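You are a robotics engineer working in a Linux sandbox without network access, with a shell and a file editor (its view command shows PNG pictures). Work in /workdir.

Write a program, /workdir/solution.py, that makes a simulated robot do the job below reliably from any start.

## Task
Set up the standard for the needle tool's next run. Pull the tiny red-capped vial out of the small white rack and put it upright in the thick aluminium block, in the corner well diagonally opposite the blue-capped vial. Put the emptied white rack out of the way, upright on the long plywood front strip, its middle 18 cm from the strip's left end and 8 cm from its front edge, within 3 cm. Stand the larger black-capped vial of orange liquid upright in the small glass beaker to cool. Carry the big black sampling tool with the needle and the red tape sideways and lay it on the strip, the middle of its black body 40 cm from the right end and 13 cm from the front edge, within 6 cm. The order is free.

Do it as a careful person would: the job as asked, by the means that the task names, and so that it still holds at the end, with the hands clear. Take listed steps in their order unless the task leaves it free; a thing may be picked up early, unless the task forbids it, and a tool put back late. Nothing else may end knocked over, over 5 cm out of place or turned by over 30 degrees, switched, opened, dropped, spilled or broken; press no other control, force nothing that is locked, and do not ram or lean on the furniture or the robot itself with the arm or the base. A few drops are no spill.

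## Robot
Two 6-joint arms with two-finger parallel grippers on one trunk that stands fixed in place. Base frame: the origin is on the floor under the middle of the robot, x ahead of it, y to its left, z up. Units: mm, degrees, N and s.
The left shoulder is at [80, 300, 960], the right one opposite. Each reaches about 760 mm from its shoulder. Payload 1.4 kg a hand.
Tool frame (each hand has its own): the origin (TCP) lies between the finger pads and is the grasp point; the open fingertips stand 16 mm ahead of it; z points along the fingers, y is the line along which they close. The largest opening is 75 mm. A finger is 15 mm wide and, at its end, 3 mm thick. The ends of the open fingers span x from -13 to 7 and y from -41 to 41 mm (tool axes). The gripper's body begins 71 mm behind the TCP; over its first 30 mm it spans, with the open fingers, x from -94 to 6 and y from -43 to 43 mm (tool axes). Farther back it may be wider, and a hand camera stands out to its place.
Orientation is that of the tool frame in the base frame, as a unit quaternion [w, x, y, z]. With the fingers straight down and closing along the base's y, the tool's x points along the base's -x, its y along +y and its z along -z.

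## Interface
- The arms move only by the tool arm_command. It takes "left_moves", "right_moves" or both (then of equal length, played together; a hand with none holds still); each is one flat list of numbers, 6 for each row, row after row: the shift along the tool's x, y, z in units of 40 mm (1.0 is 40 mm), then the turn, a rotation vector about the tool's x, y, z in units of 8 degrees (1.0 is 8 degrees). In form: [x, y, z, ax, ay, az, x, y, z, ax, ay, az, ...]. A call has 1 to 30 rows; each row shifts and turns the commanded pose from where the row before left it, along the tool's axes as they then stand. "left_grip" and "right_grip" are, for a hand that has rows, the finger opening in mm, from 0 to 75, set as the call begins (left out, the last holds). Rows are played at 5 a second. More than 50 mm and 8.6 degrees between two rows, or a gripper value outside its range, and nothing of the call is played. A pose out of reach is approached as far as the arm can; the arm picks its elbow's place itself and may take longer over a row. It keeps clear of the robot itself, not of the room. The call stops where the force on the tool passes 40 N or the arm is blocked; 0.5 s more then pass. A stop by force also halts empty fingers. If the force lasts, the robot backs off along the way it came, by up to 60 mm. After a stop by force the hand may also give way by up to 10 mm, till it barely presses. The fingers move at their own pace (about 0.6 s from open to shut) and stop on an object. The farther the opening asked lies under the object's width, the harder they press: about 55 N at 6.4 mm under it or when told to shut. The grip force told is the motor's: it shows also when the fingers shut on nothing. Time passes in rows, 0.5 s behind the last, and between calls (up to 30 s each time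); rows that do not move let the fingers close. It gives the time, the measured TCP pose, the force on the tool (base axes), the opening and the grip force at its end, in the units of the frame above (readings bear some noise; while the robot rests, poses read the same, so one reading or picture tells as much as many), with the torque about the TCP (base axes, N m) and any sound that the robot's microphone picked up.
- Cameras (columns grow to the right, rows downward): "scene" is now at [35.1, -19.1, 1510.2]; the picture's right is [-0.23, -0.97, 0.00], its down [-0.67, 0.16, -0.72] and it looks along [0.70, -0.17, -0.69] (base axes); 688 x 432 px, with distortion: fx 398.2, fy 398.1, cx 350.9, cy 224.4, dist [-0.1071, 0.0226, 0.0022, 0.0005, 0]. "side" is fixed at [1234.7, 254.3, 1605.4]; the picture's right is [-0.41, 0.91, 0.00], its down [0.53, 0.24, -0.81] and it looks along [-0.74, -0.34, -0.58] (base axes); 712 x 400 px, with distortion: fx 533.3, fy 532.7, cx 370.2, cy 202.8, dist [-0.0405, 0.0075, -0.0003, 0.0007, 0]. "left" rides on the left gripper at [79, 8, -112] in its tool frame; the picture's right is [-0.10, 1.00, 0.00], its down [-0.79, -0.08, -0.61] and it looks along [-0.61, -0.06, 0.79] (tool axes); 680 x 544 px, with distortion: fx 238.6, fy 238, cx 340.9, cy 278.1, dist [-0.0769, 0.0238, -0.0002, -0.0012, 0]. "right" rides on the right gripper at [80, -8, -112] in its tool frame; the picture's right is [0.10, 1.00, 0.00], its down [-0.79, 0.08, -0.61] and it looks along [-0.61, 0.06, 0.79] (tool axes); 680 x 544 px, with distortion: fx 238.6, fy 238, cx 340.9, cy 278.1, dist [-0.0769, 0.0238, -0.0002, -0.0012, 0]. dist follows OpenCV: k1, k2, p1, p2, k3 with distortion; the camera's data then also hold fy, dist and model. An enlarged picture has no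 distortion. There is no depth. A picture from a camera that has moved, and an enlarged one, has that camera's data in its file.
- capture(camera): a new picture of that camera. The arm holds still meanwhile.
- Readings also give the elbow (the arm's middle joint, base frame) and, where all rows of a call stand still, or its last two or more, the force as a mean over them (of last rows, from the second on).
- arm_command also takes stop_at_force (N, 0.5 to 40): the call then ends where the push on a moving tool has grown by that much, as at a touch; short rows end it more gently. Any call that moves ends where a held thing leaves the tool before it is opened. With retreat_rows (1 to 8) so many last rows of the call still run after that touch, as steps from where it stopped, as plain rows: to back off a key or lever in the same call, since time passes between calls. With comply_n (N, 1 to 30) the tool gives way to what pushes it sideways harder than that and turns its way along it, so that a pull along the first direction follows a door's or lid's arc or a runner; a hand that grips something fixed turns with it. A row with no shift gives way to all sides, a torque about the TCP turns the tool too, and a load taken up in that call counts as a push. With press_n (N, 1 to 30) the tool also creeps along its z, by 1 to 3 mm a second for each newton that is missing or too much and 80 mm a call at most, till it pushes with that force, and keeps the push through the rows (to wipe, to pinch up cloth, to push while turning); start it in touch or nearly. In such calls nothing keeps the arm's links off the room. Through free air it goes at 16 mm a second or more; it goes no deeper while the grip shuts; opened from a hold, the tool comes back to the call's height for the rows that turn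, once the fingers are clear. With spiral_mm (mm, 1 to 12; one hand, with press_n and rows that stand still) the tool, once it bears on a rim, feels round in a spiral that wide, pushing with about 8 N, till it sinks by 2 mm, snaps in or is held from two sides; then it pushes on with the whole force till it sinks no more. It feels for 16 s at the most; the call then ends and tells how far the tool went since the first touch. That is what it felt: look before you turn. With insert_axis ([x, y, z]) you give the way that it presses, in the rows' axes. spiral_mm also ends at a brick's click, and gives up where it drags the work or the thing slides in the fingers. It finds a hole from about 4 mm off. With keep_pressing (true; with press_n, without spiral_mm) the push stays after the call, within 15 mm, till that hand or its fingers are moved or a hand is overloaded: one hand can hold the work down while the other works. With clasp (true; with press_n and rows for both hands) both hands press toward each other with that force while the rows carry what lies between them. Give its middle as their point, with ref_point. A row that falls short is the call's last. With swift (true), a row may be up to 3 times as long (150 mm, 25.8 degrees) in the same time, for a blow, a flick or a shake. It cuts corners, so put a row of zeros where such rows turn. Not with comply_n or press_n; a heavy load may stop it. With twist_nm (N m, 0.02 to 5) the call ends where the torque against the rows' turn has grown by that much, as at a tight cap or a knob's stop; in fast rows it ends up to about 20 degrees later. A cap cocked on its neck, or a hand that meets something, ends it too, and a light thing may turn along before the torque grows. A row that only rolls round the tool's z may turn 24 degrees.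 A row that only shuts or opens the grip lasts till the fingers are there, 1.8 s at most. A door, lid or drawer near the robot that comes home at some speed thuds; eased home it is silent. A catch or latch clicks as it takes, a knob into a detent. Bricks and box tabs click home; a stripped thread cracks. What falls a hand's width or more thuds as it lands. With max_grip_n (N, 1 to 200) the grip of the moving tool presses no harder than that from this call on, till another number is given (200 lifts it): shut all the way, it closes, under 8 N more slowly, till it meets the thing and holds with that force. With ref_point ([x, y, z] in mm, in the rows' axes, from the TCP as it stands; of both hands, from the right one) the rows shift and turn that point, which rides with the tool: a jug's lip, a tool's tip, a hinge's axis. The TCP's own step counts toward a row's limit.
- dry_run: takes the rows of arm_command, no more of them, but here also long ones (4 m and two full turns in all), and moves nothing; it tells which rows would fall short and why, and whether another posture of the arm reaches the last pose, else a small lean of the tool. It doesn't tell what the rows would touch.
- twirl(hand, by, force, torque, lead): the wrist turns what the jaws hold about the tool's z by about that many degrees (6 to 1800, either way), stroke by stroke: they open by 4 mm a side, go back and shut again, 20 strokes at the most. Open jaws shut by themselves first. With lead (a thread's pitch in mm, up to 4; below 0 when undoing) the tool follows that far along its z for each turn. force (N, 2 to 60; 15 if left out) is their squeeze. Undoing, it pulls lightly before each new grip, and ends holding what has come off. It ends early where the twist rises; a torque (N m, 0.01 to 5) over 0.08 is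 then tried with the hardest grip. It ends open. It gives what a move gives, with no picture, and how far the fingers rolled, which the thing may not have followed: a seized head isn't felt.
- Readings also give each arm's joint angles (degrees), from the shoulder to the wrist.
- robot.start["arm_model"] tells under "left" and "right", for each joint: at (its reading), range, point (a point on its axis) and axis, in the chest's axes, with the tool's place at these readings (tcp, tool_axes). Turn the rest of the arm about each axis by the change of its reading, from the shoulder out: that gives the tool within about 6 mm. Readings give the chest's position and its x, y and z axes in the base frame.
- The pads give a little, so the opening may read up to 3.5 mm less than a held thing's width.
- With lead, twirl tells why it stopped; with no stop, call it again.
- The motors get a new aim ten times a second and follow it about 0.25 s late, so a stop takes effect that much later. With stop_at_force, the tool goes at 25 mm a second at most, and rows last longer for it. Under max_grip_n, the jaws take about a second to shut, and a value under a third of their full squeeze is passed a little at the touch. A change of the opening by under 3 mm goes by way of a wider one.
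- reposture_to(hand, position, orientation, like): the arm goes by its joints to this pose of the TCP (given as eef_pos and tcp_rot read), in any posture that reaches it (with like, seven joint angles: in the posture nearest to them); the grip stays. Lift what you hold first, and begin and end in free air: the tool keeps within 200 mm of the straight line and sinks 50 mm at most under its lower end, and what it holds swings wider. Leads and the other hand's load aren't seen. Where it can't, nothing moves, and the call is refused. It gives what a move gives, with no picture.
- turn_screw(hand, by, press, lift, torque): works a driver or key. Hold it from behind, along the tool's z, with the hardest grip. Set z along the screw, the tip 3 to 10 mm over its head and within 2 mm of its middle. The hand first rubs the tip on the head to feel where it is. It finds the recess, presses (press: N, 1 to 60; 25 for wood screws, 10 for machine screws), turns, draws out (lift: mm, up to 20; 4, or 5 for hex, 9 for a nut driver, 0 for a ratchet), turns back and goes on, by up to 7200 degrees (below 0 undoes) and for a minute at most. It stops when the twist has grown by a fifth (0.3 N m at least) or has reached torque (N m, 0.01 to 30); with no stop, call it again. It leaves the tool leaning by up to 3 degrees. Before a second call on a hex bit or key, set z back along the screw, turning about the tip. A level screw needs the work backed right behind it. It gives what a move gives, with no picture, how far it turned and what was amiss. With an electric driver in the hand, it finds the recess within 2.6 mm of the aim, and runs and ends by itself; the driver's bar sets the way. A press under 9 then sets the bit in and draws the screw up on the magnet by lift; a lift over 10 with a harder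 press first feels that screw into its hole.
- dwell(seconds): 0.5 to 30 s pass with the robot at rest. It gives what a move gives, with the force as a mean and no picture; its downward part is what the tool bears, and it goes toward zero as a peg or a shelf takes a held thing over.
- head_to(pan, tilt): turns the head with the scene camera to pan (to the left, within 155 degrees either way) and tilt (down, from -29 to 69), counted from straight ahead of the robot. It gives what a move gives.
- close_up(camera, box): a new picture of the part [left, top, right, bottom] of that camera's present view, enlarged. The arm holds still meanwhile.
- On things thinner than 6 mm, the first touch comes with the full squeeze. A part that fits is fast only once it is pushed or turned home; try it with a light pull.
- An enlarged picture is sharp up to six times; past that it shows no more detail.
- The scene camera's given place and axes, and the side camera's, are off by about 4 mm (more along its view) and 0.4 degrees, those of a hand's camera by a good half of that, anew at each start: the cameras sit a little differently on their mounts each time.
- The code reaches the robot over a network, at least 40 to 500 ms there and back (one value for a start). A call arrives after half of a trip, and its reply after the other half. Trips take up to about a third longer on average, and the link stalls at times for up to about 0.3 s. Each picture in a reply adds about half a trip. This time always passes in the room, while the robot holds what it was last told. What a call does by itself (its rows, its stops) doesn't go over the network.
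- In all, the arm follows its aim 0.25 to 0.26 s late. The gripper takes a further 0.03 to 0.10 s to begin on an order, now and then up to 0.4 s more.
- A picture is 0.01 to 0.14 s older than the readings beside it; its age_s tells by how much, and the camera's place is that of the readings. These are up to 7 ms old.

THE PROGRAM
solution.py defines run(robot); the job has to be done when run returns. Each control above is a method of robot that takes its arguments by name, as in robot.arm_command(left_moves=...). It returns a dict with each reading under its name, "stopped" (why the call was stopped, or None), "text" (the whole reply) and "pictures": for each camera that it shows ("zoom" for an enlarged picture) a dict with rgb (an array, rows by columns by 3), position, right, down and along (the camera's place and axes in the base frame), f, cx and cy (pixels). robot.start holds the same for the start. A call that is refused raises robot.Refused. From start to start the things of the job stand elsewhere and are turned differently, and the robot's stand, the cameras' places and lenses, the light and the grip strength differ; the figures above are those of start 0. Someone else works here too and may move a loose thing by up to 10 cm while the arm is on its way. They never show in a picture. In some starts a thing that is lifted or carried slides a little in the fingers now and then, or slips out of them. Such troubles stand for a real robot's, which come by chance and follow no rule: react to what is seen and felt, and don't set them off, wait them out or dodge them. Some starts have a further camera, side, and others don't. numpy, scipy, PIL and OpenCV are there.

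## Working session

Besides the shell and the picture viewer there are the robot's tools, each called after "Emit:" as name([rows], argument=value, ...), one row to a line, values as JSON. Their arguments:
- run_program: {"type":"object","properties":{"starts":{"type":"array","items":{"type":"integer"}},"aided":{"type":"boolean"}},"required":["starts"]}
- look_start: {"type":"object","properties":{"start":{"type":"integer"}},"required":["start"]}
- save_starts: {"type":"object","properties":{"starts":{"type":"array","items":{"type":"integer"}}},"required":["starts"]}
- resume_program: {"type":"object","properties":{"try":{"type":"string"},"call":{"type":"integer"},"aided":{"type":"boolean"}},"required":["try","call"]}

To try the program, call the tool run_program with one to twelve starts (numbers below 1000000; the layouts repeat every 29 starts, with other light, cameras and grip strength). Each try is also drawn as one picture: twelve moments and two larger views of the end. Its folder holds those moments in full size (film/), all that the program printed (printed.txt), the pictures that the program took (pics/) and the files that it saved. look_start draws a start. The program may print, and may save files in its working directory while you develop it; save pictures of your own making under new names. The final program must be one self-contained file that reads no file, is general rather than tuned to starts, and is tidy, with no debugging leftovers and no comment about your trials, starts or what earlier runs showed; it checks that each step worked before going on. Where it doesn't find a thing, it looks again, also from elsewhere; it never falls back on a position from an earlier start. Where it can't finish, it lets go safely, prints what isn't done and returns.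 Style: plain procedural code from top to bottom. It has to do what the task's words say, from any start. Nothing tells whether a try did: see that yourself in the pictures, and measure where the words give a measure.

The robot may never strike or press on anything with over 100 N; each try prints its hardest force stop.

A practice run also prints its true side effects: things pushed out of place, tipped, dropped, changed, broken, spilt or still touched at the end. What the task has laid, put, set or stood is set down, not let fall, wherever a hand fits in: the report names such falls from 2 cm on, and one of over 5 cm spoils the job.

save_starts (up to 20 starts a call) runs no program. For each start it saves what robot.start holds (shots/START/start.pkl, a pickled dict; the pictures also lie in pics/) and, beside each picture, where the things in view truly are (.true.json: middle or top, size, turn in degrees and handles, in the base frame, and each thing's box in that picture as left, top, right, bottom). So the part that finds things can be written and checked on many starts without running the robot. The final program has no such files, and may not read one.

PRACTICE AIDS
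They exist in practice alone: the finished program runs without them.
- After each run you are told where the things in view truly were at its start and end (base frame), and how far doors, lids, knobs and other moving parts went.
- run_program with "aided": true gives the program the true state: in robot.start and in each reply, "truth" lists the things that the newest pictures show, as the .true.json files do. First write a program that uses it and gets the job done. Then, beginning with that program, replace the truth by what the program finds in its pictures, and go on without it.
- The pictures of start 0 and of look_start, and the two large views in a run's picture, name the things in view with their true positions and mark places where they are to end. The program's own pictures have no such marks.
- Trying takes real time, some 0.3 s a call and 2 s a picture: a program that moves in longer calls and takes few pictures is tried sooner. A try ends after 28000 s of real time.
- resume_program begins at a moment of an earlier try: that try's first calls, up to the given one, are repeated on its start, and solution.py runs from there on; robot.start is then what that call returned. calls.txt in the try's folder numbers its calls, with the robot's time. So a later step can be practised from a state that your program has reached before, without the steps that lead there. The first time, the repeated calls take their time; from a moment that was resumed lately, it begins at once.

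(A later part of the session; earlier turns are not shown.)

View /tmp/m.png

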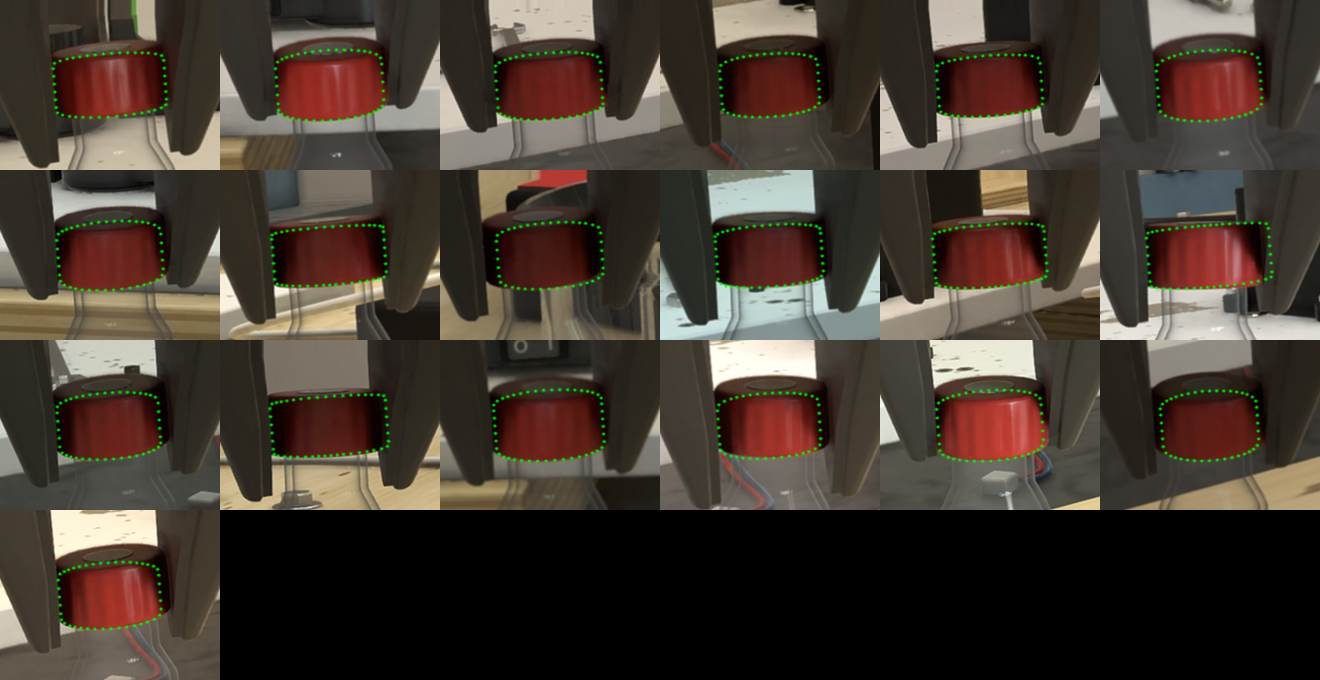

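```bash
cd /workdir; ls; wc -l src/*; cat build.sh; cat src/a_head.py src/b_geom.py src/c_move.py src/d_cam.py
```

```text
__pycache__
build.sh
e10.py
e11.py
e4.py
e5.py
e6.py
e7.py
e8.py
e9.py
lg.sh
lib.py
mont.py
off.py
old
pics
runs
shots
solution.py
src
start0
t1.py
t10.py
t11.py
t12.py
t13.py
t14.py
t15.py
t16.py
t17.py
t18.py
t19.py
t2.py
t20.py
t21.py
t22.py
t23.py
t24.py
t25.py
t26.py
t27.py
t28.py
t3.py
t4.py
t5.py
t6.py
t7.py
t8.py
t9.py
tabl.py
vm.py
   15 src/a_head.py
  124 src/b_geom.py
   92 src/c_move.py
  139 src/d_cam.py
   96 src/e_models.py
  149 src/f_match.py
  120 src/g_find.py
  120 src/h_plan.py
   77 src/m_hold.py
  138 src/n_steps.py
  103 src/o_tool.py
   56 src/y_debug.py
   74 src/z_run.py
 1303 total
#!/bin/bash
# build.sh [experiment file]
cd /workdir; cat src/[a-x]_*.py src/y_debug.py ${1:-src/z_run.py} > solution.py; python -m py_compile solution.py && wc -l solution.py
from types import SimpleNamespace

import cv2
import numpy as np
from scipy.optimize import least_squares
from scipy.spatial.transform import Rotation

TABLE = 907.0
UP = np.array([0.0, 0.0, 1.0])
state = SimpleNamespace(robot=None, reading=None, arms={}, things={}, strip=None)


class Trouble(Exception):
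    """A step did not work out."""


# ---------------------------------------------------------------- geometry

def turn(vector):
    return Rotation.from_rotvec(np.radians(vector)).as_matrix()


def turn_of(matrix):
    return np.degrees(Rotation.from_matrix(matrix).as_rotvec())


def yawed(angle):
    return turn([0, 0, angle])


def wrapped(angle, period=360):
    return (angle + period / 2) % period - period / 2


def distance(first, second):
    return np.linalg.norm(first[:2] - second[:2])


def hand_axes(lean, heading, roll=0):
    """Fingers leaning forward from straight down, pointing along a heading, rolled about themselves."""
    return yawed(heading) @ turn([0, 180 - lean, 0]) @ yawed(roll)


def place(points, pose):
    """Points of a thing's own frame in the base frame, for a pose (x, y, yaw)."""
    return np.asarray(points, float) @ yawed(pose[2]).T + [pose[0], pose[1], 0]


# ---------------------------------------------------------------- arm model

UPPER_ARM, FOREARM, WRIST_LINK, ELBOW_STRAIGHT = 264.0, 252.2, 74.1, 13.75
WRIST_TO_TCP = np.array([43.9, 0.0, 166.2])
JOINT_LOW = np.array([-100, -80, 22, -84, -84, -115])
JOINT_HIGH = np.array([100, 110, 165, 84, 84, 115])
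STIFFNESS = np.array([80, 80, 80, 10, 10, 10.0])
FRICTION = np.array([0.2, 0.65, 0.45, 0.35, 0.3, 0.3])
TREMOR = np.array([0.55, 2.0, -1.6, -1.3, -0.95, 0.8])
SKEW_SPREAD = np.array([0.6, 0.9, 0.9, 1.2, 1.5, 1.5])
MAX_STRETCH = 508.0


def forward(arm, joints):
    """TCP and tool axes for the joints: swing, shoulder, elbow, wrist pitch, yaw and roll."""
    swing, shoulder, elbow, pitch, yaw, roll = np.radians(joints)
    out = np.array([np.cos(swing), np.sin(swing), 0])
    side = np.array([-np.sin(swing), np.cos(swing), 0])
    upper, fore, last = (np.sin(a) * out + np.cos(a) * UP for a in (
        shoulder, shoulder + elbow - np.radians(ELBOW_STRAIGHT), shoulder + elbow + pitch))
    z = np.cos(yaw) * last + np.sin(yaw) * side
    x = np.cross(side, last)
    x = np.cos(roll) * x + np.sin(roll) * np.cross(z, x)
    axes = np.c_[x, np.cross(z, x), z]
    wrist = arm.root + 20 * out + UPPER_ARM * upper + FOREARM * fore + WRIST_LINK * last
    return wrist + axes @ WRIST_TO_TCP, axes


def inverse(arm, tcp, axes):
    """Joints for a tool pose, and how far the arm stretches for it."""
    wrist = tcp - axes @ WRIST_TO_TCP - arm.root
    swing = np.arctan2(wrist[1], wrist[0])
    out = np.array([np.cos(swing), np.sin(swing), 0])
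    side = np.array([-np.sin(swing), np.cos(swing), 0])
    x, z = axes[:, 0], axes[:, 2]
    last = np.arctan2(z @ out, z[2]) % (2 * np.pi)
    ahead = wrist @ out - 20 - WRIST_LINK * np.sin(last)
    above = wrist[2] - WRIST_LINK * np.cos(last)
    stretch = np.hypot(ahead, above)
    bend = np.arccos(np.clip((stretch ** 2 - UPPER_ARM ** 2 - FOREARM ** 2) / (2 * UPPER_ARM * FOREARM), -1, 1))
    shoulder = np.arctan2(ahead, above) - np.arctan2(FOREARM * np.sin(bend), UPPER_ARM + FOREARM * np.cos(bend))
    elbow = bend + np.radians(ELBOW_STRAIGHT)
    unrolled = np.cos(last) * out - np.sin(last) * UP
    roll = np.arctan2(np.cross(unrolled, x) @ z, unrolled @ x)
    return np.degrees([swing, shoulder, elbow, last - shoulder - elbow, np.arcsin(z @ side), roll]), stretch


def jacobian(arm, joints, point=(0, 0, 0)):
    """Shift (mm) of a point given in tool axes, and turn (degrees) of the tool, per degree of each joint."""
    tcp, axes = forward(arm, joints)
    moved = [forward(arm, joints + 0.01 * unit) for unit in np.eye(6)]
    return np.array([np.r_[p - tcp + (a - axes) @ point, turn_of(a @ axes.T)] for p, a in moved]).T / 0.01


def reachable(arm, tcp, axes, limit=MAX_STRETCH):
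    joints, stretch = inverse(arm, tcp - arm.shift, axes)
    return stretch <= limit and np.all(joints > JOINT_LOW) and np.all(joints < JOINT_HIGH)


def read_pose(arm):
    w, x, y, z = state.reading[arm.name + '_tcp_rot']
    return np.array(state.reading[arm.name + '_eef_pos']), Rotation.from_quat([x, y, z, w]).as_matrix()


def read_joints(arm):
    return inverse(arm, *read_pose(arm))[0]


def true_pose(arm):
    """The read pose, corrected by what the hand camera has shown of the joints' skew and the hand's place."""
    tcp, axes = forward(arm, read_joints(arm) + arm.skew)
    return tcp + arm.shift, axes


def joints_for(arm, tcp, axes):
    if not reachable(arm, tcp, axes, MAX_STRETCH + 5):
        raise Trouble('a pose is out of reach')
    return inverse(arm, tcp - arm.shift, axes)[0] - arm.skew


def opening(arm):
    return state.reading[arm.name + '_opening']


def new_arm(name, side):
    arm = SimpleNamespace(name=name, side=side, root=np.array(state.reading['chest position']) + [60, 300 * side, 0],
                          skew=np.zeros(6), shift=np.zeros(3), trim=np.zeros(6), mount=np.zeros(3),
                          load=np.zeros((0, 4)), weight=0.0, balance=np.zeros(3))
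    arm.command, arm.aim = read_pose(arm), read_joints(arm)
    return arm


# ---------------------------------------------------------------- moving

def sag(arm, joints, weight):
    """How far the soft joints must be commanded past their places to bear a weight at the hand's balance point."""
    return np.degrees(np.degrees(weight * jacobian(arm, joints, arm.balance)[2]) / 1000 / STIFFNESS)


def play(arm, path, grip=None, weights=None, **options):
    """Command one row for each set of joints, with the weight that the hand is to bear in that row."""
    if grip is not None:
        options[arm.name + '_grip'] = float(grip)
    if weights is None:
        weights = np.full(len(path), arm.weight)
    for first in range(0, len(path), 30):
        rows = []
        for arm.aim, arm.weight in zip(path[first:first + 30], weights[first:]):
            last_tcp, last_axes = arm.command
            arm.command = tcp, axes = forward(arm, arm.aim + (sag(arm, arm.aim, arm.weight) if arm.weight else 0))
            rows += [*(last_axes.T @ (tcp - last_tcp) / 40), *(turn_of(last_axes.T @ axes) / 8)]
        state.reading = state.robot.arm_command(**{arm.name + '_moves': [float(v) for v in rows]}, **options)
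        log('play', arm.name, path[-1], read_joints(arm), state.reading)  #DEBUG
        if state.reading['stopped']:
            say('STOP', arm.name, state.reading['stopped'][:110])  #DEBUG
            arm.command, arm.aim, arm.trim, arm.weight = read_pose(arm), read_joints(arm), np.zeros(6), 0.0
            raise Trouble('the %s arm was stopped' % arm.name)


def run_through(arm, waypoints, pace, grip=None, **options):
    """Move through joint waypoints at an even pace (mm a row)."""
    points = np.array([arm.aim, *waypoints])
    poses = [forward(arm, joints) for joints in points]
    lengths = [max(np.linalg.norm(p - q), 7 * np.abs(j - k).max(), 6 * np.linalg.norm(turn_of(a.T @ b)), 1e-6)
               for (p, a), (q, b), j, k in zip(poses, poses[1:], points, points[1:])]
    along = np.r_[0, np.cumsum(lengths)]
    stations = np.linspace(0, along[-1], int(along[-1] / pace) + 2)[1:]
    play(arm, np.array([np.interp(stations, along, column) for column in points.T]).T, grip, **options)


def line(arm, start, end):
    """Joint waypoints along a straight line between two tool poses."""
    (p, a), (q, b) = start, end
    joints_for(arm, q, b)
    shares = np.linspace(0, 1, int(np.linalg.norm(q - p) / 15) + 2)[1:]
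    return [inverse(arm, p + s * (q - p) - arm.shift, a @ turn(s * turn_of(a.T @ b)))[0] - arm.skew for s in shares]


def move(arm, tcp, axes, pace=12, grip=None):
    waypoints = np.array(line(arm, true_pose(arm), (tcp, axes)))
    run_through(arm, waypoints + arm.trim + FRICTION * np.clip((waypoints - read_joints(arm)) / 0.5, -1, 1), pace, grip)


def bear(arm, weight):
    """Ease over to bearing another weight; below zero, the hand presses down."""
    rows = int(abs(weight - arm.weight)) + 3
    play(arm, [arm.aim] * rows, weights=np.linspace(arm.weight, weight, rows + 1)[1:])


def swing(arm, joints, grip=None):
    run_through(arm, [joints + arm.trim], 32, grip)


def set_grip(arm, width, **options):
    play(arm, [arm.aim] * 5, width, **options)


def settle(arm, tcp, axes, tolerance=1.2, tries=6):
    """Free the joints from their friction with a fading tremor and trim their sag, until the TCP is in place."""
    goal = joints_for(arm, tcp, axes)
    for attempt in range(tries):
        miss = tcp - true_pose(arm)[0]
        if np.linalg.norm(miss * [1, 1, 0.5]) < tolerance and np.abs(goal - read_joints(arm))[3:].max() < 1.5:
            break
        play(arm, goal + arm.trim + np.outer(np.linspace(1, 0, 12) * (-1) ** np.arange(12), TREMOR))
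        arm.trim = np.clip(arm.trim + 0.7 * (goal - read_joints(arm)), -1.5, 1.5)
    say('settle', attempt, tcp - true_pose(arm)[0], arm.trim, level=2)  #DEBUG


def go(arm, tcp, axes, pace=12, grip=None, tolerance=1.2, tries=6):
    move(arm, tcp, axes, pace, grip)
    settle(arm, tcp, axes, tolerance, tries)


def folded(swing_angle):
    return np.array([swing_angle, -20, 110, 45, 0, 0.0])


def park(arm):
    """Fold the arm above the height of the bench, then swing it out of the head camera's view."""
    swing(arm, folded(read_joints(arm)[0]))
    swing(arm, folded(60 * arm.side), grip=75)


# ---------------------------------------------------------------- cameras

def as_view(picture):
    """A picture with its camera as the readings give it."""
    return SimpleNamespace(
        rgb=picture['rgb'], position=np.array(picture['position'], float),
        axes=np.array([picture['right'], picture['down'], picture['along']], float),
        focal=np.array([picture['f'], picture.get('fy', picture['f'])]),
        centre=np.array([picture['cx'], picture['cy']]), dist=np.array(picture.get('dist', np.zeros(5)), float))


def project(view, points):
    seen = (points - view.position) @ view.axes.T
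    flat = seen[..., :2] / np.maximum(seen[..., 2:], 1.0)
    if view.dist.any():
        k1, k2, p1, p2 = view.dist[:4]
        square = np.minimum((flat ** 2).sum(-1, keepdims=True), 5.0)
        flat = flat * (1 + k1 * square + k2 * square ** 2 + 2 * (flat @ [p2, p1])[..., None]) + square * [p2, p1]
    return view.centre + view.focal * flat


def lens(view, scale=1.0):
    return np.array([[view.focal[0] * scale, 0, view.centre[0] * scale],
                     [0, view.focal[1] * scale, view.centre[1] * scale], [0, 0, 1]])


def rays(view, pixels):
    flat = cv2.undistortPoints(np.asarray(pixels, float).reshape(-1, 1, 2), lens(view), view.dist).reshape(-1, 2)
    return np.c_[flat, np.ones(len(flat))] @ view.axes


def on_level(view, pixels, height):
    ways = rays(view, pixels)
    return view.position + ways * (height - view.position[2]) / ways[:, 2:]


def straight_edges(view):
    """For each straight edge in a picture, the normal of its plane through the camera, and its length in pixels."""
    height, width = view.rgb.shape[:2]
    wide = lens(view, 1.5) * [[0.87, 1, 1], [1, 0.87, 1], [1, 1, 1]]
    maps = cv2.initUndistortRectifyMap(lens(view), view.dist, None, wide, (width * 3 // 2, height * 3 // 2), cv2.CV_32FC1)
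    grey = (16 * np.sqrt(view.rgb.mean(2))).astype(np.uint8)
    grey = cv2.remap(grey, *maps, cv2.INTER_CUBIC, borderMode=cv2.BORDER_REPLICATE)
    ends = cv2.createLineSegmentDetector().detect(grey)[0].reshape(-1, 2, 2).astype(float)
    length = np.linalg.norm(ends[:, 0] - ends[:, 1], axis=1) / 1.3
    ends = np.dstack([(ends - wide[:2, 2]) / np.diag(wide)[:2], np.ones(ends.shape[:2])])
    x, y = ends.mean(1).T[:2]
    on_gripper = ((abs(x) < 0.8) & (y > 0.15) & (y < 0.9)) | ((abs(x) < 0.4) & (y > 0.8))
    pixels = project(view, view.position + 100 * ends @ view.axes)
    inside = np.all((pixels > -15) & (pixels < [width + 15, height + 15]), axis=(1, 2))
    wanted = (length > 14) & inside & ~(on_gripper & (view.camera != 'scene'))
    normals = np.cross(ends[wanted, 0], ends[wanted, 1]) @ view.axes
    return normals / np.linalg.norm(normals, axis=1, keepdims=True), length[wanted]


def room_turn(view, span):
    """The turn that sets a camera true, from the room's straight edges, which run along the base axes."""
    normals, length = straight_edges(view)

    def agreement(turns, spread):
        misfit = np.abs(turns.astype(np.float32) @ normals.T.astype(np.float32)).min(1)
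        return (np.minimum(length, 60) / (1 + misfit ** 2 / (spread ** 2 + (0.1 / length) ** 2))).sum(1)

    def polished(guess):
        for spread in (0.01, 0.007, 0.005, 0.005, 0.004, 0.004, 0.003, 0.003):
            turned = normals @ guess.T
            axis = np.abs(turned).argmin(1)
            misfit = turned[np.arange(len(axis)), axis]
            slope = np.cross(turned, np.eye(3)[axis])
            noise = np.hypot(spread, 0.12 / length)
            weight = 1 / noise ** 2 / (1 + (misfit / noise) ** 2) ** 2
            normal_matrix = slope.T @ (slope * weight[:, None]) + 100 * np.eye(3)
            guess = turn(-np.degrees(np.linalg.solve(normal_matrix, slope.T @ (weight * misfit)))) @ guess
        return guess

    steps = np.arange(-span, span + 0.1, 0.75)
    turns = turn(np.stack(np.meshgrid(steps, steps, steps), -1).reshape(-1, 3))
    finalists = np.array([polished(guess) for guess in turns[np.argsort(-agreement(turns, 0.008))[:12]]])
    best = finalists[agreement(finalists, 0.003).argmax()]
    for axis in np.eye(3):
        turns = turn((np.arange(-span, span + 0.1, 0.1) - turn_of(best) @ axis)[:, None] * axis) @ best
        best = polished(turns[agreement(turns, 0.003).argmax()])
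    return best


def hand_view(arm, picture):
    """A hand camera's picture, with the camera where it truly is."""
    view = as_view(picture)
    (read_tcp, read_axes), (tcp, axes) = read_pose(arm), true_pose(arm)
    correction = axes @ read_axes.T
    view.position = tcp + correction @ (view.position - read_tcp) - axes @ arm.mount
    view.axes = view.axes @ correction.T
    view.camera = arm.name
    return view


def take(camera):
    return seen(state.robot.capture(camera=camera))['pictures'][camera]  #DEBUG
    return state.robot.capture(camera=camera)['pictures'][camera]


def hand_look(arm):
    """Take a picture with the hand camera, and learn the joints' skew from it."""
    picture = take(arm.name)
    error = turn_of(room_turn(hand_view(arm, picture), 3 if arm.skew.any() else 9))
    wanted = turn(error) @ true_pose(arm)[1]
    joints = read_joints(arm)
    for _ in range(2):
        lever = jacobian(arm, joints + arm.skew)[3:] * SKEW_SPREAD
        arm.skew = arm.skew + SKEW_SPREAD * (np.linalg.pinv(lever) @ turn_of(wanted @ true_pose(arm)[1].T))
    say('look', arm.name, error, arm.skew, level=2)  #DEBUG
    return keep(hand_view(arm, picture))  #DEBUG
    return hand_view(arm, picture)


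def head_look(target):
    """Turn the head toward a point and take a picture."""
    way = np.asarray(target, float) - [0, 0, 1500]
    state.robot.head_to(pan=float(np.degrees(np.arctan2(way[1], way[0]))),
                        tilt=float(min(65, np.degrees(np.arctan2(-way[2], np.hypot(way[0], way[1]))))))
    view = as_view(take('scene'))
    view.camera, view.correction = 'scene', np.eye(3)
    return keep(view)  #DEBUG
    return view


def enlarge(view, points, margin=1.1):
    """An enlarged picture, from the camera that took this view, of the part that holds the points."""
    height, width = view.rgb.shape[:2]
    pixels = project(view, np.asarray(points, float))
    low, high = pixels.min(0), pixels.max(0)
    share = np.clip(margin * ((high - low) / [width, height]).max(), 1 / 6, 0.95)
    size = share * np.array([width, height])
    corner = np.clip((low + high - size) / 2, 0, [width, height] - size)
    picture = state.robot.close_up(camera=view.camera, box=[int(v) for v in (*corner, *(corner + size))])['pictures']['zoom']
    return keep(as_view(picture) if view.camera == 'scene' else hand_view(state.arms[view.camera], picture))  #DEBUG
    return as_view(picture) if view.camera == 'scene' else hand_view(state.arms[view.camera], picture)
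```

```bash
cd /workdir; cat src/e_models.py src/f_match.py
```

```text
# ---------------------------------------------------------------- what the things look like
# A thing has marks for the wide search: (colour, spot radius or 0 for an area, full contrast, weight, points),
# and convex parts whose outlines serve the exact fit: (colour, corners, which side of it counts).

def grid(xs, ys, z):
    return np.array([[x, y, z] for x in xs for y in ys], float)


def ring(centre, radius, count=20):
    angles = np.arange(count) * 2 * np.pi / count
    return np.asarray(centre, float) + radius * np.c_[np.cos(angles), np.sin(angles), 0 * angles]


def cylinder(x, y, radius, low, high):
    return np.r_[ring([x, y, low], radius), ring([x, y, high], radius)]


def box(xs, ys, low, high):
    return np.r_[grid(xs, ys, low), grid(xs, ys, high)]


RACK_TOP, BLOCK_TOP, WELL_FLOOR, BEAKER_FLOOR, GLASS_TOP = TABLE + np.array([16, 40, 19, 9.3, 73])
RED_TOP, SMALL_VIAL = TABLE + 38, 35
RACK_HOLES = grid(np.arange(-36, 37, 18), (-18, 0, 18), RACK_TOP)
WELLS = grid(np.arange(-27, 28, 18), np.arange(-45, 46, 18), BLOCK_TOP)
TOOL_TOP = TABLE + 40
TOOL_SCREWS = np.array([[39.7, -149.6, 1], [-21, -149.6, 1], [59.4, 81.8, 1], [19.2, -84.4, 7],
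                        [-27.2, -79.5, 7], [0, -22, 35], [0, 16.2, 35]]) + TOOL_TOP * UP
TOOL_MIDDLE = np.array([10, -34, TABLE + 20.0])
STRIP_LENGTH, STRIP_DEPTH = 1280, 300

ALL_ROUND, NEAR_SIDE, FAR_SIDE = (-1, 1), (0.1, 1), (-1, -0.7)


def fingertips(width):
    """The ends of both fingers, in tool axes."""
    corners = ((5, 0.3, 16), (-6, 0.3, 16), (-20.2, 0.3, 0), (5, 0.3, 0), (5, 3, 16), (5, 5.9, 0))
    return [('dark', np.array([(x, side * (width / 2 + y), z) for x, y, z in corners]), ALL_ROUND) for side in (-1, 1)]


def strip_end(side):
    """The strip seen from the front corner of its left (1) or right (-1) end."""
    inward = -side * np.array([10, 60, 150, 250, 350])
    return SimpleNamespace(
        yaws=[-0.3, 0.3], likeness=0.5, share=0.45,
        marks=[('wood', 0, 1, 1, grid((10, 60, 120), inward[:2], TABLE)), ('wood', 0, 1, 1, grid([8], inward, TABLE - 30)),
               ('wood', 0, 1, -1, grid((20, 60, 120), (12 * side, 40 * side), TABLE)),
               ('wood', 0, 1, -1, grid([-10], inward, TABLE - 35))],
        parts=[('light', box((0, STRIP_DEPTH), (0, -side * STRIP_LENGTH), TABLE - 35, TABLE), ALL_ROUND)])


TOOL_DARK = np.r_[grid((-38, 58), (-105, -60, -15, 30, 78), TOOL_TOP), grid((15, 58), [-146], TOOL_TOP),
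                  grid((-38, 10, 58), (-146, 78), TABLE + 5)]
TOOL_BESIDE = np.concatenate([grid(xs, ys, z) for z in (TABLE, TOOL_TOP)
                              for xs, ys in (((-58, 78), (-140, -110, 75)), ((-35, 20), (-168, 100)))])
TOOL_RED = grid((-40, -20), (-140, -127), TOOL_TOP)
TOOL_BODY = [('dark', box((-46.5, 66), (-156, 88), TABLE, TOOL_TOP), ALL_ROUND)]
LOOKS = {
    'left end': strip_end(1),
    'right end': strip_end(-1),
    'rack': SimpleNamespace(
        yaws=np.arange(-90, 90, 3), likeness=0.53, share=0.75,
        marks=[('dark', 6, 0.3, 1, RACK_HOLES),
               ('blue', 0, 0.25, 1, grid((-45, -9, 9, 45), (-27, -9, 9, 27), RACK_TOP)),
               ('dark', 0, 1, -1, grid((-45, -9, 9, 45), (-27, -9, 9, 27), RACK_TOP)),
               ('blue', 0, 0.25, -1, np.r_[grid((-40, 0, 40), (-42, 42), TABLE + 8), grid((-62, 62), (-20, 0, 20), TABLE + 8)])],
        parts=[('dark', ring(hole, 6.3), ALL_ROUND) for hole in RACK_HOLES]),
    'block': SimpleNamespace(
        yaws=np.arange(-90, 90, 3), likeness=0.75, share=0.35,
        marks=[('dark', 6, 0.3, 1, WELLS),
               ('dark', 6, 0.3, -0.4, np.r_[grid((-45, 45), (-45, -9, 9, 45), BLOCK_TOP), grid((-27, 27), (-63, 63), BLOCK_TOP)])],
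        parts=[part for well in WELLS for part in (
            ('dark', ring(well, 6.9), NEAR_SIDE), ('light', ring(well, 6.9), FAR_SIDE),
            ('dark', ring(well - 0.8 * UP, 6.3), FAR_SIDE))]),
    'orange vial': SimpleNamespace(
        yaws=[0], likeness=0.4, share=0.7,
        marks=[('dark', 11, 1.0, 1, [[0, 0, GLASS_TOP - 6]]), ('orange', 11, 0.35, 1, [[0, 0, TABLE + 27]])],
        parts=[('dark', cylinder(0, 0, 10.1, GLASS_TOP - 9.9, GLASS_TOP), ALL_ROUND),
               ('orange', cylinder(0, 0, 10.2, TABLE + 21.7, TABLE + 31.15), ALL_ROUND)]),
    'beaker': SimpleNamespace(
        yaws=[0], likeness=0.55, share=0.65,
        marks=[('dark', 3, 0.2, 1, ring([0, 0, GLASS_TOP], 29, 16)),
               ('olive', 0, 0.15, 2, np.r_[ring([0, 0, BEAKER_FLOOR], 21, 12), ring([0, 0, BEAKER_FLOOR], 10, 4)]),
               ('bare', 0, 1, 1, ring([0, 0, BEAKER_FLOOR], 36, 16)),
               ('olive', 0, 0.15, -1, ring([0, 0, BEAKER_FLOOR], 36, 16))],
        parts=[('dark', ring([0, 0, BEAKER_FLOOR], 23.7, 32), ALL_ROUND)]),
    'tool body': SimpleNamespace(
        yaws=np.arange(-180, 180, 3), likeness=0.5, share=0.1, parts=TOOL_BODY,
        marks=[('dark', 0, 1.3, 1, TOOL_DARK), ('dark', 0, 1.3, -1, TOOL_BESIDE), ('red', 0, 0.6, 1, TOOL_RED)]),
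    'tool': SimpleNamespace(
        yaws=np.arange(-16, 16.1, 0.5), likeness=0.7, share=0.35,
        marks=[('light', 3, 0.4, 1, TOOL_SCREWS), ('red', 0, 0.6, 0.3, TOOL_RED)],
        parts=[('light', cylinder(u, v, 2.7, z - 0.8, z + 0.3), ALL_ROUND) for u, v, z in TOOL_SCREWS]),
}


# ---------------------------------------------------------------- finding things in pictures

def plywood_colour(view, logs):
    """The usual colour of the yellowish pixels on the bench before the robot."""
    rows, columns = np.mgrid[:logs.shape[0]:5, :logs.shape[1]:5].reshape(2, -1)
    sample, spots = logs[rows, columns], on_level(view, np.c_[columns, rows], TABLE)
    red, green, blue = sample.T
    yellowish = (abs(red - green - 0.08) < 0.15) & (abs(green - blue - 0.3) < 0.17) & (green > 4.7)
    for chosen in (yellowish & (abs(spots[:, 0] - 620) < 150) & (abs(spots[:, 1]) < 700), yellowish):
        if chosen.sum() > 60:
            return np.median(sample[chosen & (green >= np.quantile(green[chosen], 0.3))], 0)
    return np.log([240, 220, 170], dtype=np.float32)


def colour(view, name):
    """How strongly each pixel has a colour, as a log ratio to the plywood in the same picture."""
    if not hasattr(view, 'tints'):
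        logs = np.log(cv2.GaussianBlur(view.rgb.astype(np.float32), (0, 0), 0.7) + 15)
        red, green, blue = np.moveaxis(logs - plywood_colour(view, logs), 2, 0)
        light = (red + green + blue) / 3
        unlike = np.hypot(red - green, 0.8 * (green - blue))
        view.tints = {'light': light, 'dark': -light, 'red': red - green, 'orange': red - blue, 'blue': blue - red,
                      'wood': np.clip(1.3 - 5 * unlike - np.maximum(abs(light) - 0.4, 0) * 2, 0, 1),
                      'bare': np.clip(2 - 8 * abs(light), 0, 1) * (unlike < 0.2),
                      'olive': np.clip(np.minimum(-light - 0.08, 1.0 + light), 0, 1) * (unlike < 0.2)}
    return view.tints[name]


def sampled(image, pixels, outside=0.0):
    pixels = pixels.astype(np.float32)
    return cv2.remap(image, pixels[..., 0], pixels[..., 1], cv2.INTER_LINEAR, borderValue=outside)


def mark_map(view, tint, radius, full, plane, step):
    """How well each point of a level plane shows a mark, from -1 to 1."""
    flat = sampled(colour(view, tint), project(view, plane))
    if not radius:
        return np.clip(flat / full, 0, 1)
    reach = int(1.5 * radius / step) + 1
    distance = step * np.hypot(*np.mgrid[-reach:reach + 1, -reach:reach + 1])
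    inner, outer = distance <= 0.8 * radius, (distance > 1.1 * radius) & (distance <= 1.5 * radius + step / 2)
    return np.clip(cv2.filter2D(flat, -1, inner / inner.sum() - outer / outer.sum()) / full, -1, 1)


def search(view, marks, xs, ys, yaws, step):
    """Yield the likeliest poses (x, y, yaw) of a thing within ranges of x and y, each with a score from 0 to 1."""
    margin = int(max(np.linalg.norm(np.array(mark[4])[:, :2], axis=1).max() + 2 * mark[1] for mark in marks) / step) + 2
    rows, columns = int((xs[1] - xs[0]) / step) + 1, int((ys[1] - ys[0]) / step) + 1
    x, y = np.meshgrid(xs[0] + step * np.arange(-margin, rows + margin),
                       ys[0] + step * np.arange(-margin, columns + margin), indexing='ij')
    layers = []
    for tint, radius, full, weight, points in marks:
        points = np.array(points, float)
        for height in np.unique(points[:, 2]):
            plane = np.dstack([x, y, np.full_like(x, height)])
            layers.append((weight / len(points) * mark_map(view, tint, radius, full, plane, step), points[points[:, 2] == height]))
    scores = np.zeros((len(yaws), rows, columns), np.float32)
    for score, yaw in zip(scores, yaws):
        for layer, points in layers:
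            for i, j in np.rint(place(points, (0, 0, yaw))[:, :2] / step).astype(int) + margin:
                score += layer[i:i + rows, j:j + columns]
    best, apart = scores.max(0) / sum(max(mark[3], 0) for mark in marks), int(20 / step)
    for _ in range(8):
        i, j = np.unravel_index(best.argmax(), best.shape)
        yield np.array([xs[0] + step * i, ys[0] + step * j, yaws[scores[:, i, j].argmax()]], float), best[i, j]
        best[max(i - apart, 0):i + apart, max(j - apart, 0):j + apart] = -1


def outline(view, corners, facing, pose, rise):
    """Points along the outline of a convex part in a picture, in the thing's frame, with their outward normals."""
    pixels = project(view, place(corners, pose) - rise * UP)
    hull = cv2.convexHull(pixels.astype(np.float32), returnPoints=False)[:, 0]
    points, normals = [], []
    for a, b in zip(hull, np.roll(hull, -1)):
        side = pixels[b] - pixels[a]
        count = int(min(np.linalg.norm(side) / 9, 150)) + 1
        shares = (np.arange(count)[:, None] + 0.5) / count
        points += list(corners[a] + shares * (corners[b] - corners[a]))
        normals += [np.array([side[1], -side[0]]) / max(np.linalg.norm(side), 1e-6)] * count
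    points, normals = np.array(points), np.array(normals)
    middle = corners.mean(0)
    toward = ((view.position - place(middle, pose)) @ yawed(pose[2]))[:2]
    outward = (points - middle)[:, :2]
    cosine = outward @ toward / (np.linalg.norm(outward, axis=1) * np.linalg.norm(toward) + 1e-9)
    wanted = (cosine >= facing[0]) & (cosine <= facing[1])
    return points[wanted], normals[wanted]


def align(view, parts, pose, span, step):
    """The shift of a thing, within a span, at which its outlines show the most contrast."""
    steps = np.arange(-span, span + 0.1, step, dtype=np.float32)
    shifts = np.stack(np.meshgrid(steps, steps, steps[abs(steps) < 25]), -1).reshape(-1, len(steps), 1, 3)
    score = -2e-5 * (shifts[..., 0, :] ** 2).sum(-1)
    for tint, corners, facing in parts:
        points, normals = outline(view, corners, facing, pose, 0)
        some = np.linspace(0, len(points) - 1, min(len(points), max(3, 120 // len(parts)))).astype(int)
        pixels = project(view, place(points[some], pose) + shifts).reshape(len(shifts), -1, 2)
        across = np.tile(normals[some], (len(steps), 1)) * 0.9 * view.focal[0] / np.linalg.norm(place(corners[0], pose) - view.position)
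        contrast = sampled(colour(view, tint), pixels - across) - sampled(colour(view, tint), pixels + across)
        score += np.clip(contrast / 0.4, -0.5, 1).reshape(*score.shape, -1).mean(-1) / len(parts)
    return shifts.reshape(-1, 3)[score.argmax()]


def edges(view, parts, pose, rise, reach):
    """Near each outline point, the place where the part's colour falls off most steeply."""
    found = []
    steps = np.linspace(-1, 1, 41)
    height, width = view.rgb.shape[:2]
    for tint, corners, facing in parts:
        points, normals = outline(view, corners, facing, pose, rise)
        if not len(points):
            continue
        there = place(points, pose) - rise * UP
        pixels = project(view, there)
        scale = view.focal[0] / np.maximum((there - view.position) @ view.axes[2], 20)
        span = np.maximum(reach * scale, 3)
        track = pixels[:, None] + (steps[:, None] * span[:, None, None]) * normals[:, None]
        fall = sampled(colour(view, tint), track - 1.2 * normals[:, None]) - sampled(colour(view, tint), track + 1.2 * normals[:, None])
        peak = (fall * (1 - 0.5 * steps ** 2)).argmax(1)
        near = np.maximum(fall - 0.7 * fall[np.arange(len(peak)), peak, None], 0) * (abs(steps - steps[peak, None]) * span[:, None] < 3)
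        shift = span * (near @ steps) / (near.sum(1) + 1e-9)
        inside = np.all((track > 2) & (track < [width - 3, height - 3]), axis=(1, 2))
        found.append(np.c_[points, normals, pixels + shift[:, None] * normals, scale, fall.max(1)][inside])
    return np.concatenate(found)


def fit(view, parts, pose, rise=0.0, free=(1, 1, 1, 1), reaches=(3, 2, 1.2, 1)):
    """Fit the parts' outlines to the picture. Gives the pose, the camera's missing height, and the share that fits."""
    values, free = np.r_[pose, rise].astype(float), np.array(free, bool)
    share = 0.0
    for reach in reaches:
        found = edges(view, parts, values[:3], values[3], reach)
        if len(found) < 12:
            return values[:3], values[3], 0.0
        points, normals, pixels, scale, strength = found[:, :3], found[:, 3:5], found[:, 5:7], found[:, 7], found[:, 8]
        weight = np.clip(strength / 0.15, 0, 1)

        def misfit(change):
            trial = values.copy()
            trial[free] += change
            gaps = ((project(view, place(points, trial) - trial[3] * UP) - pixels) * normals).sum(1)
            return gaps / np.maximum(0.2 * reach * scale, 0.6)

        change = least_squares(lambda c: np.r_[np.sqrt(weight) * misfit(c), 0.1 * c], np.zeros(free.sum()), loss='cauchy').x
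        share = np.mean((abs(misfit(change)) < 2) & (strength > 0.06))
        values[free] += change
    return values[:3], values[3], share
```

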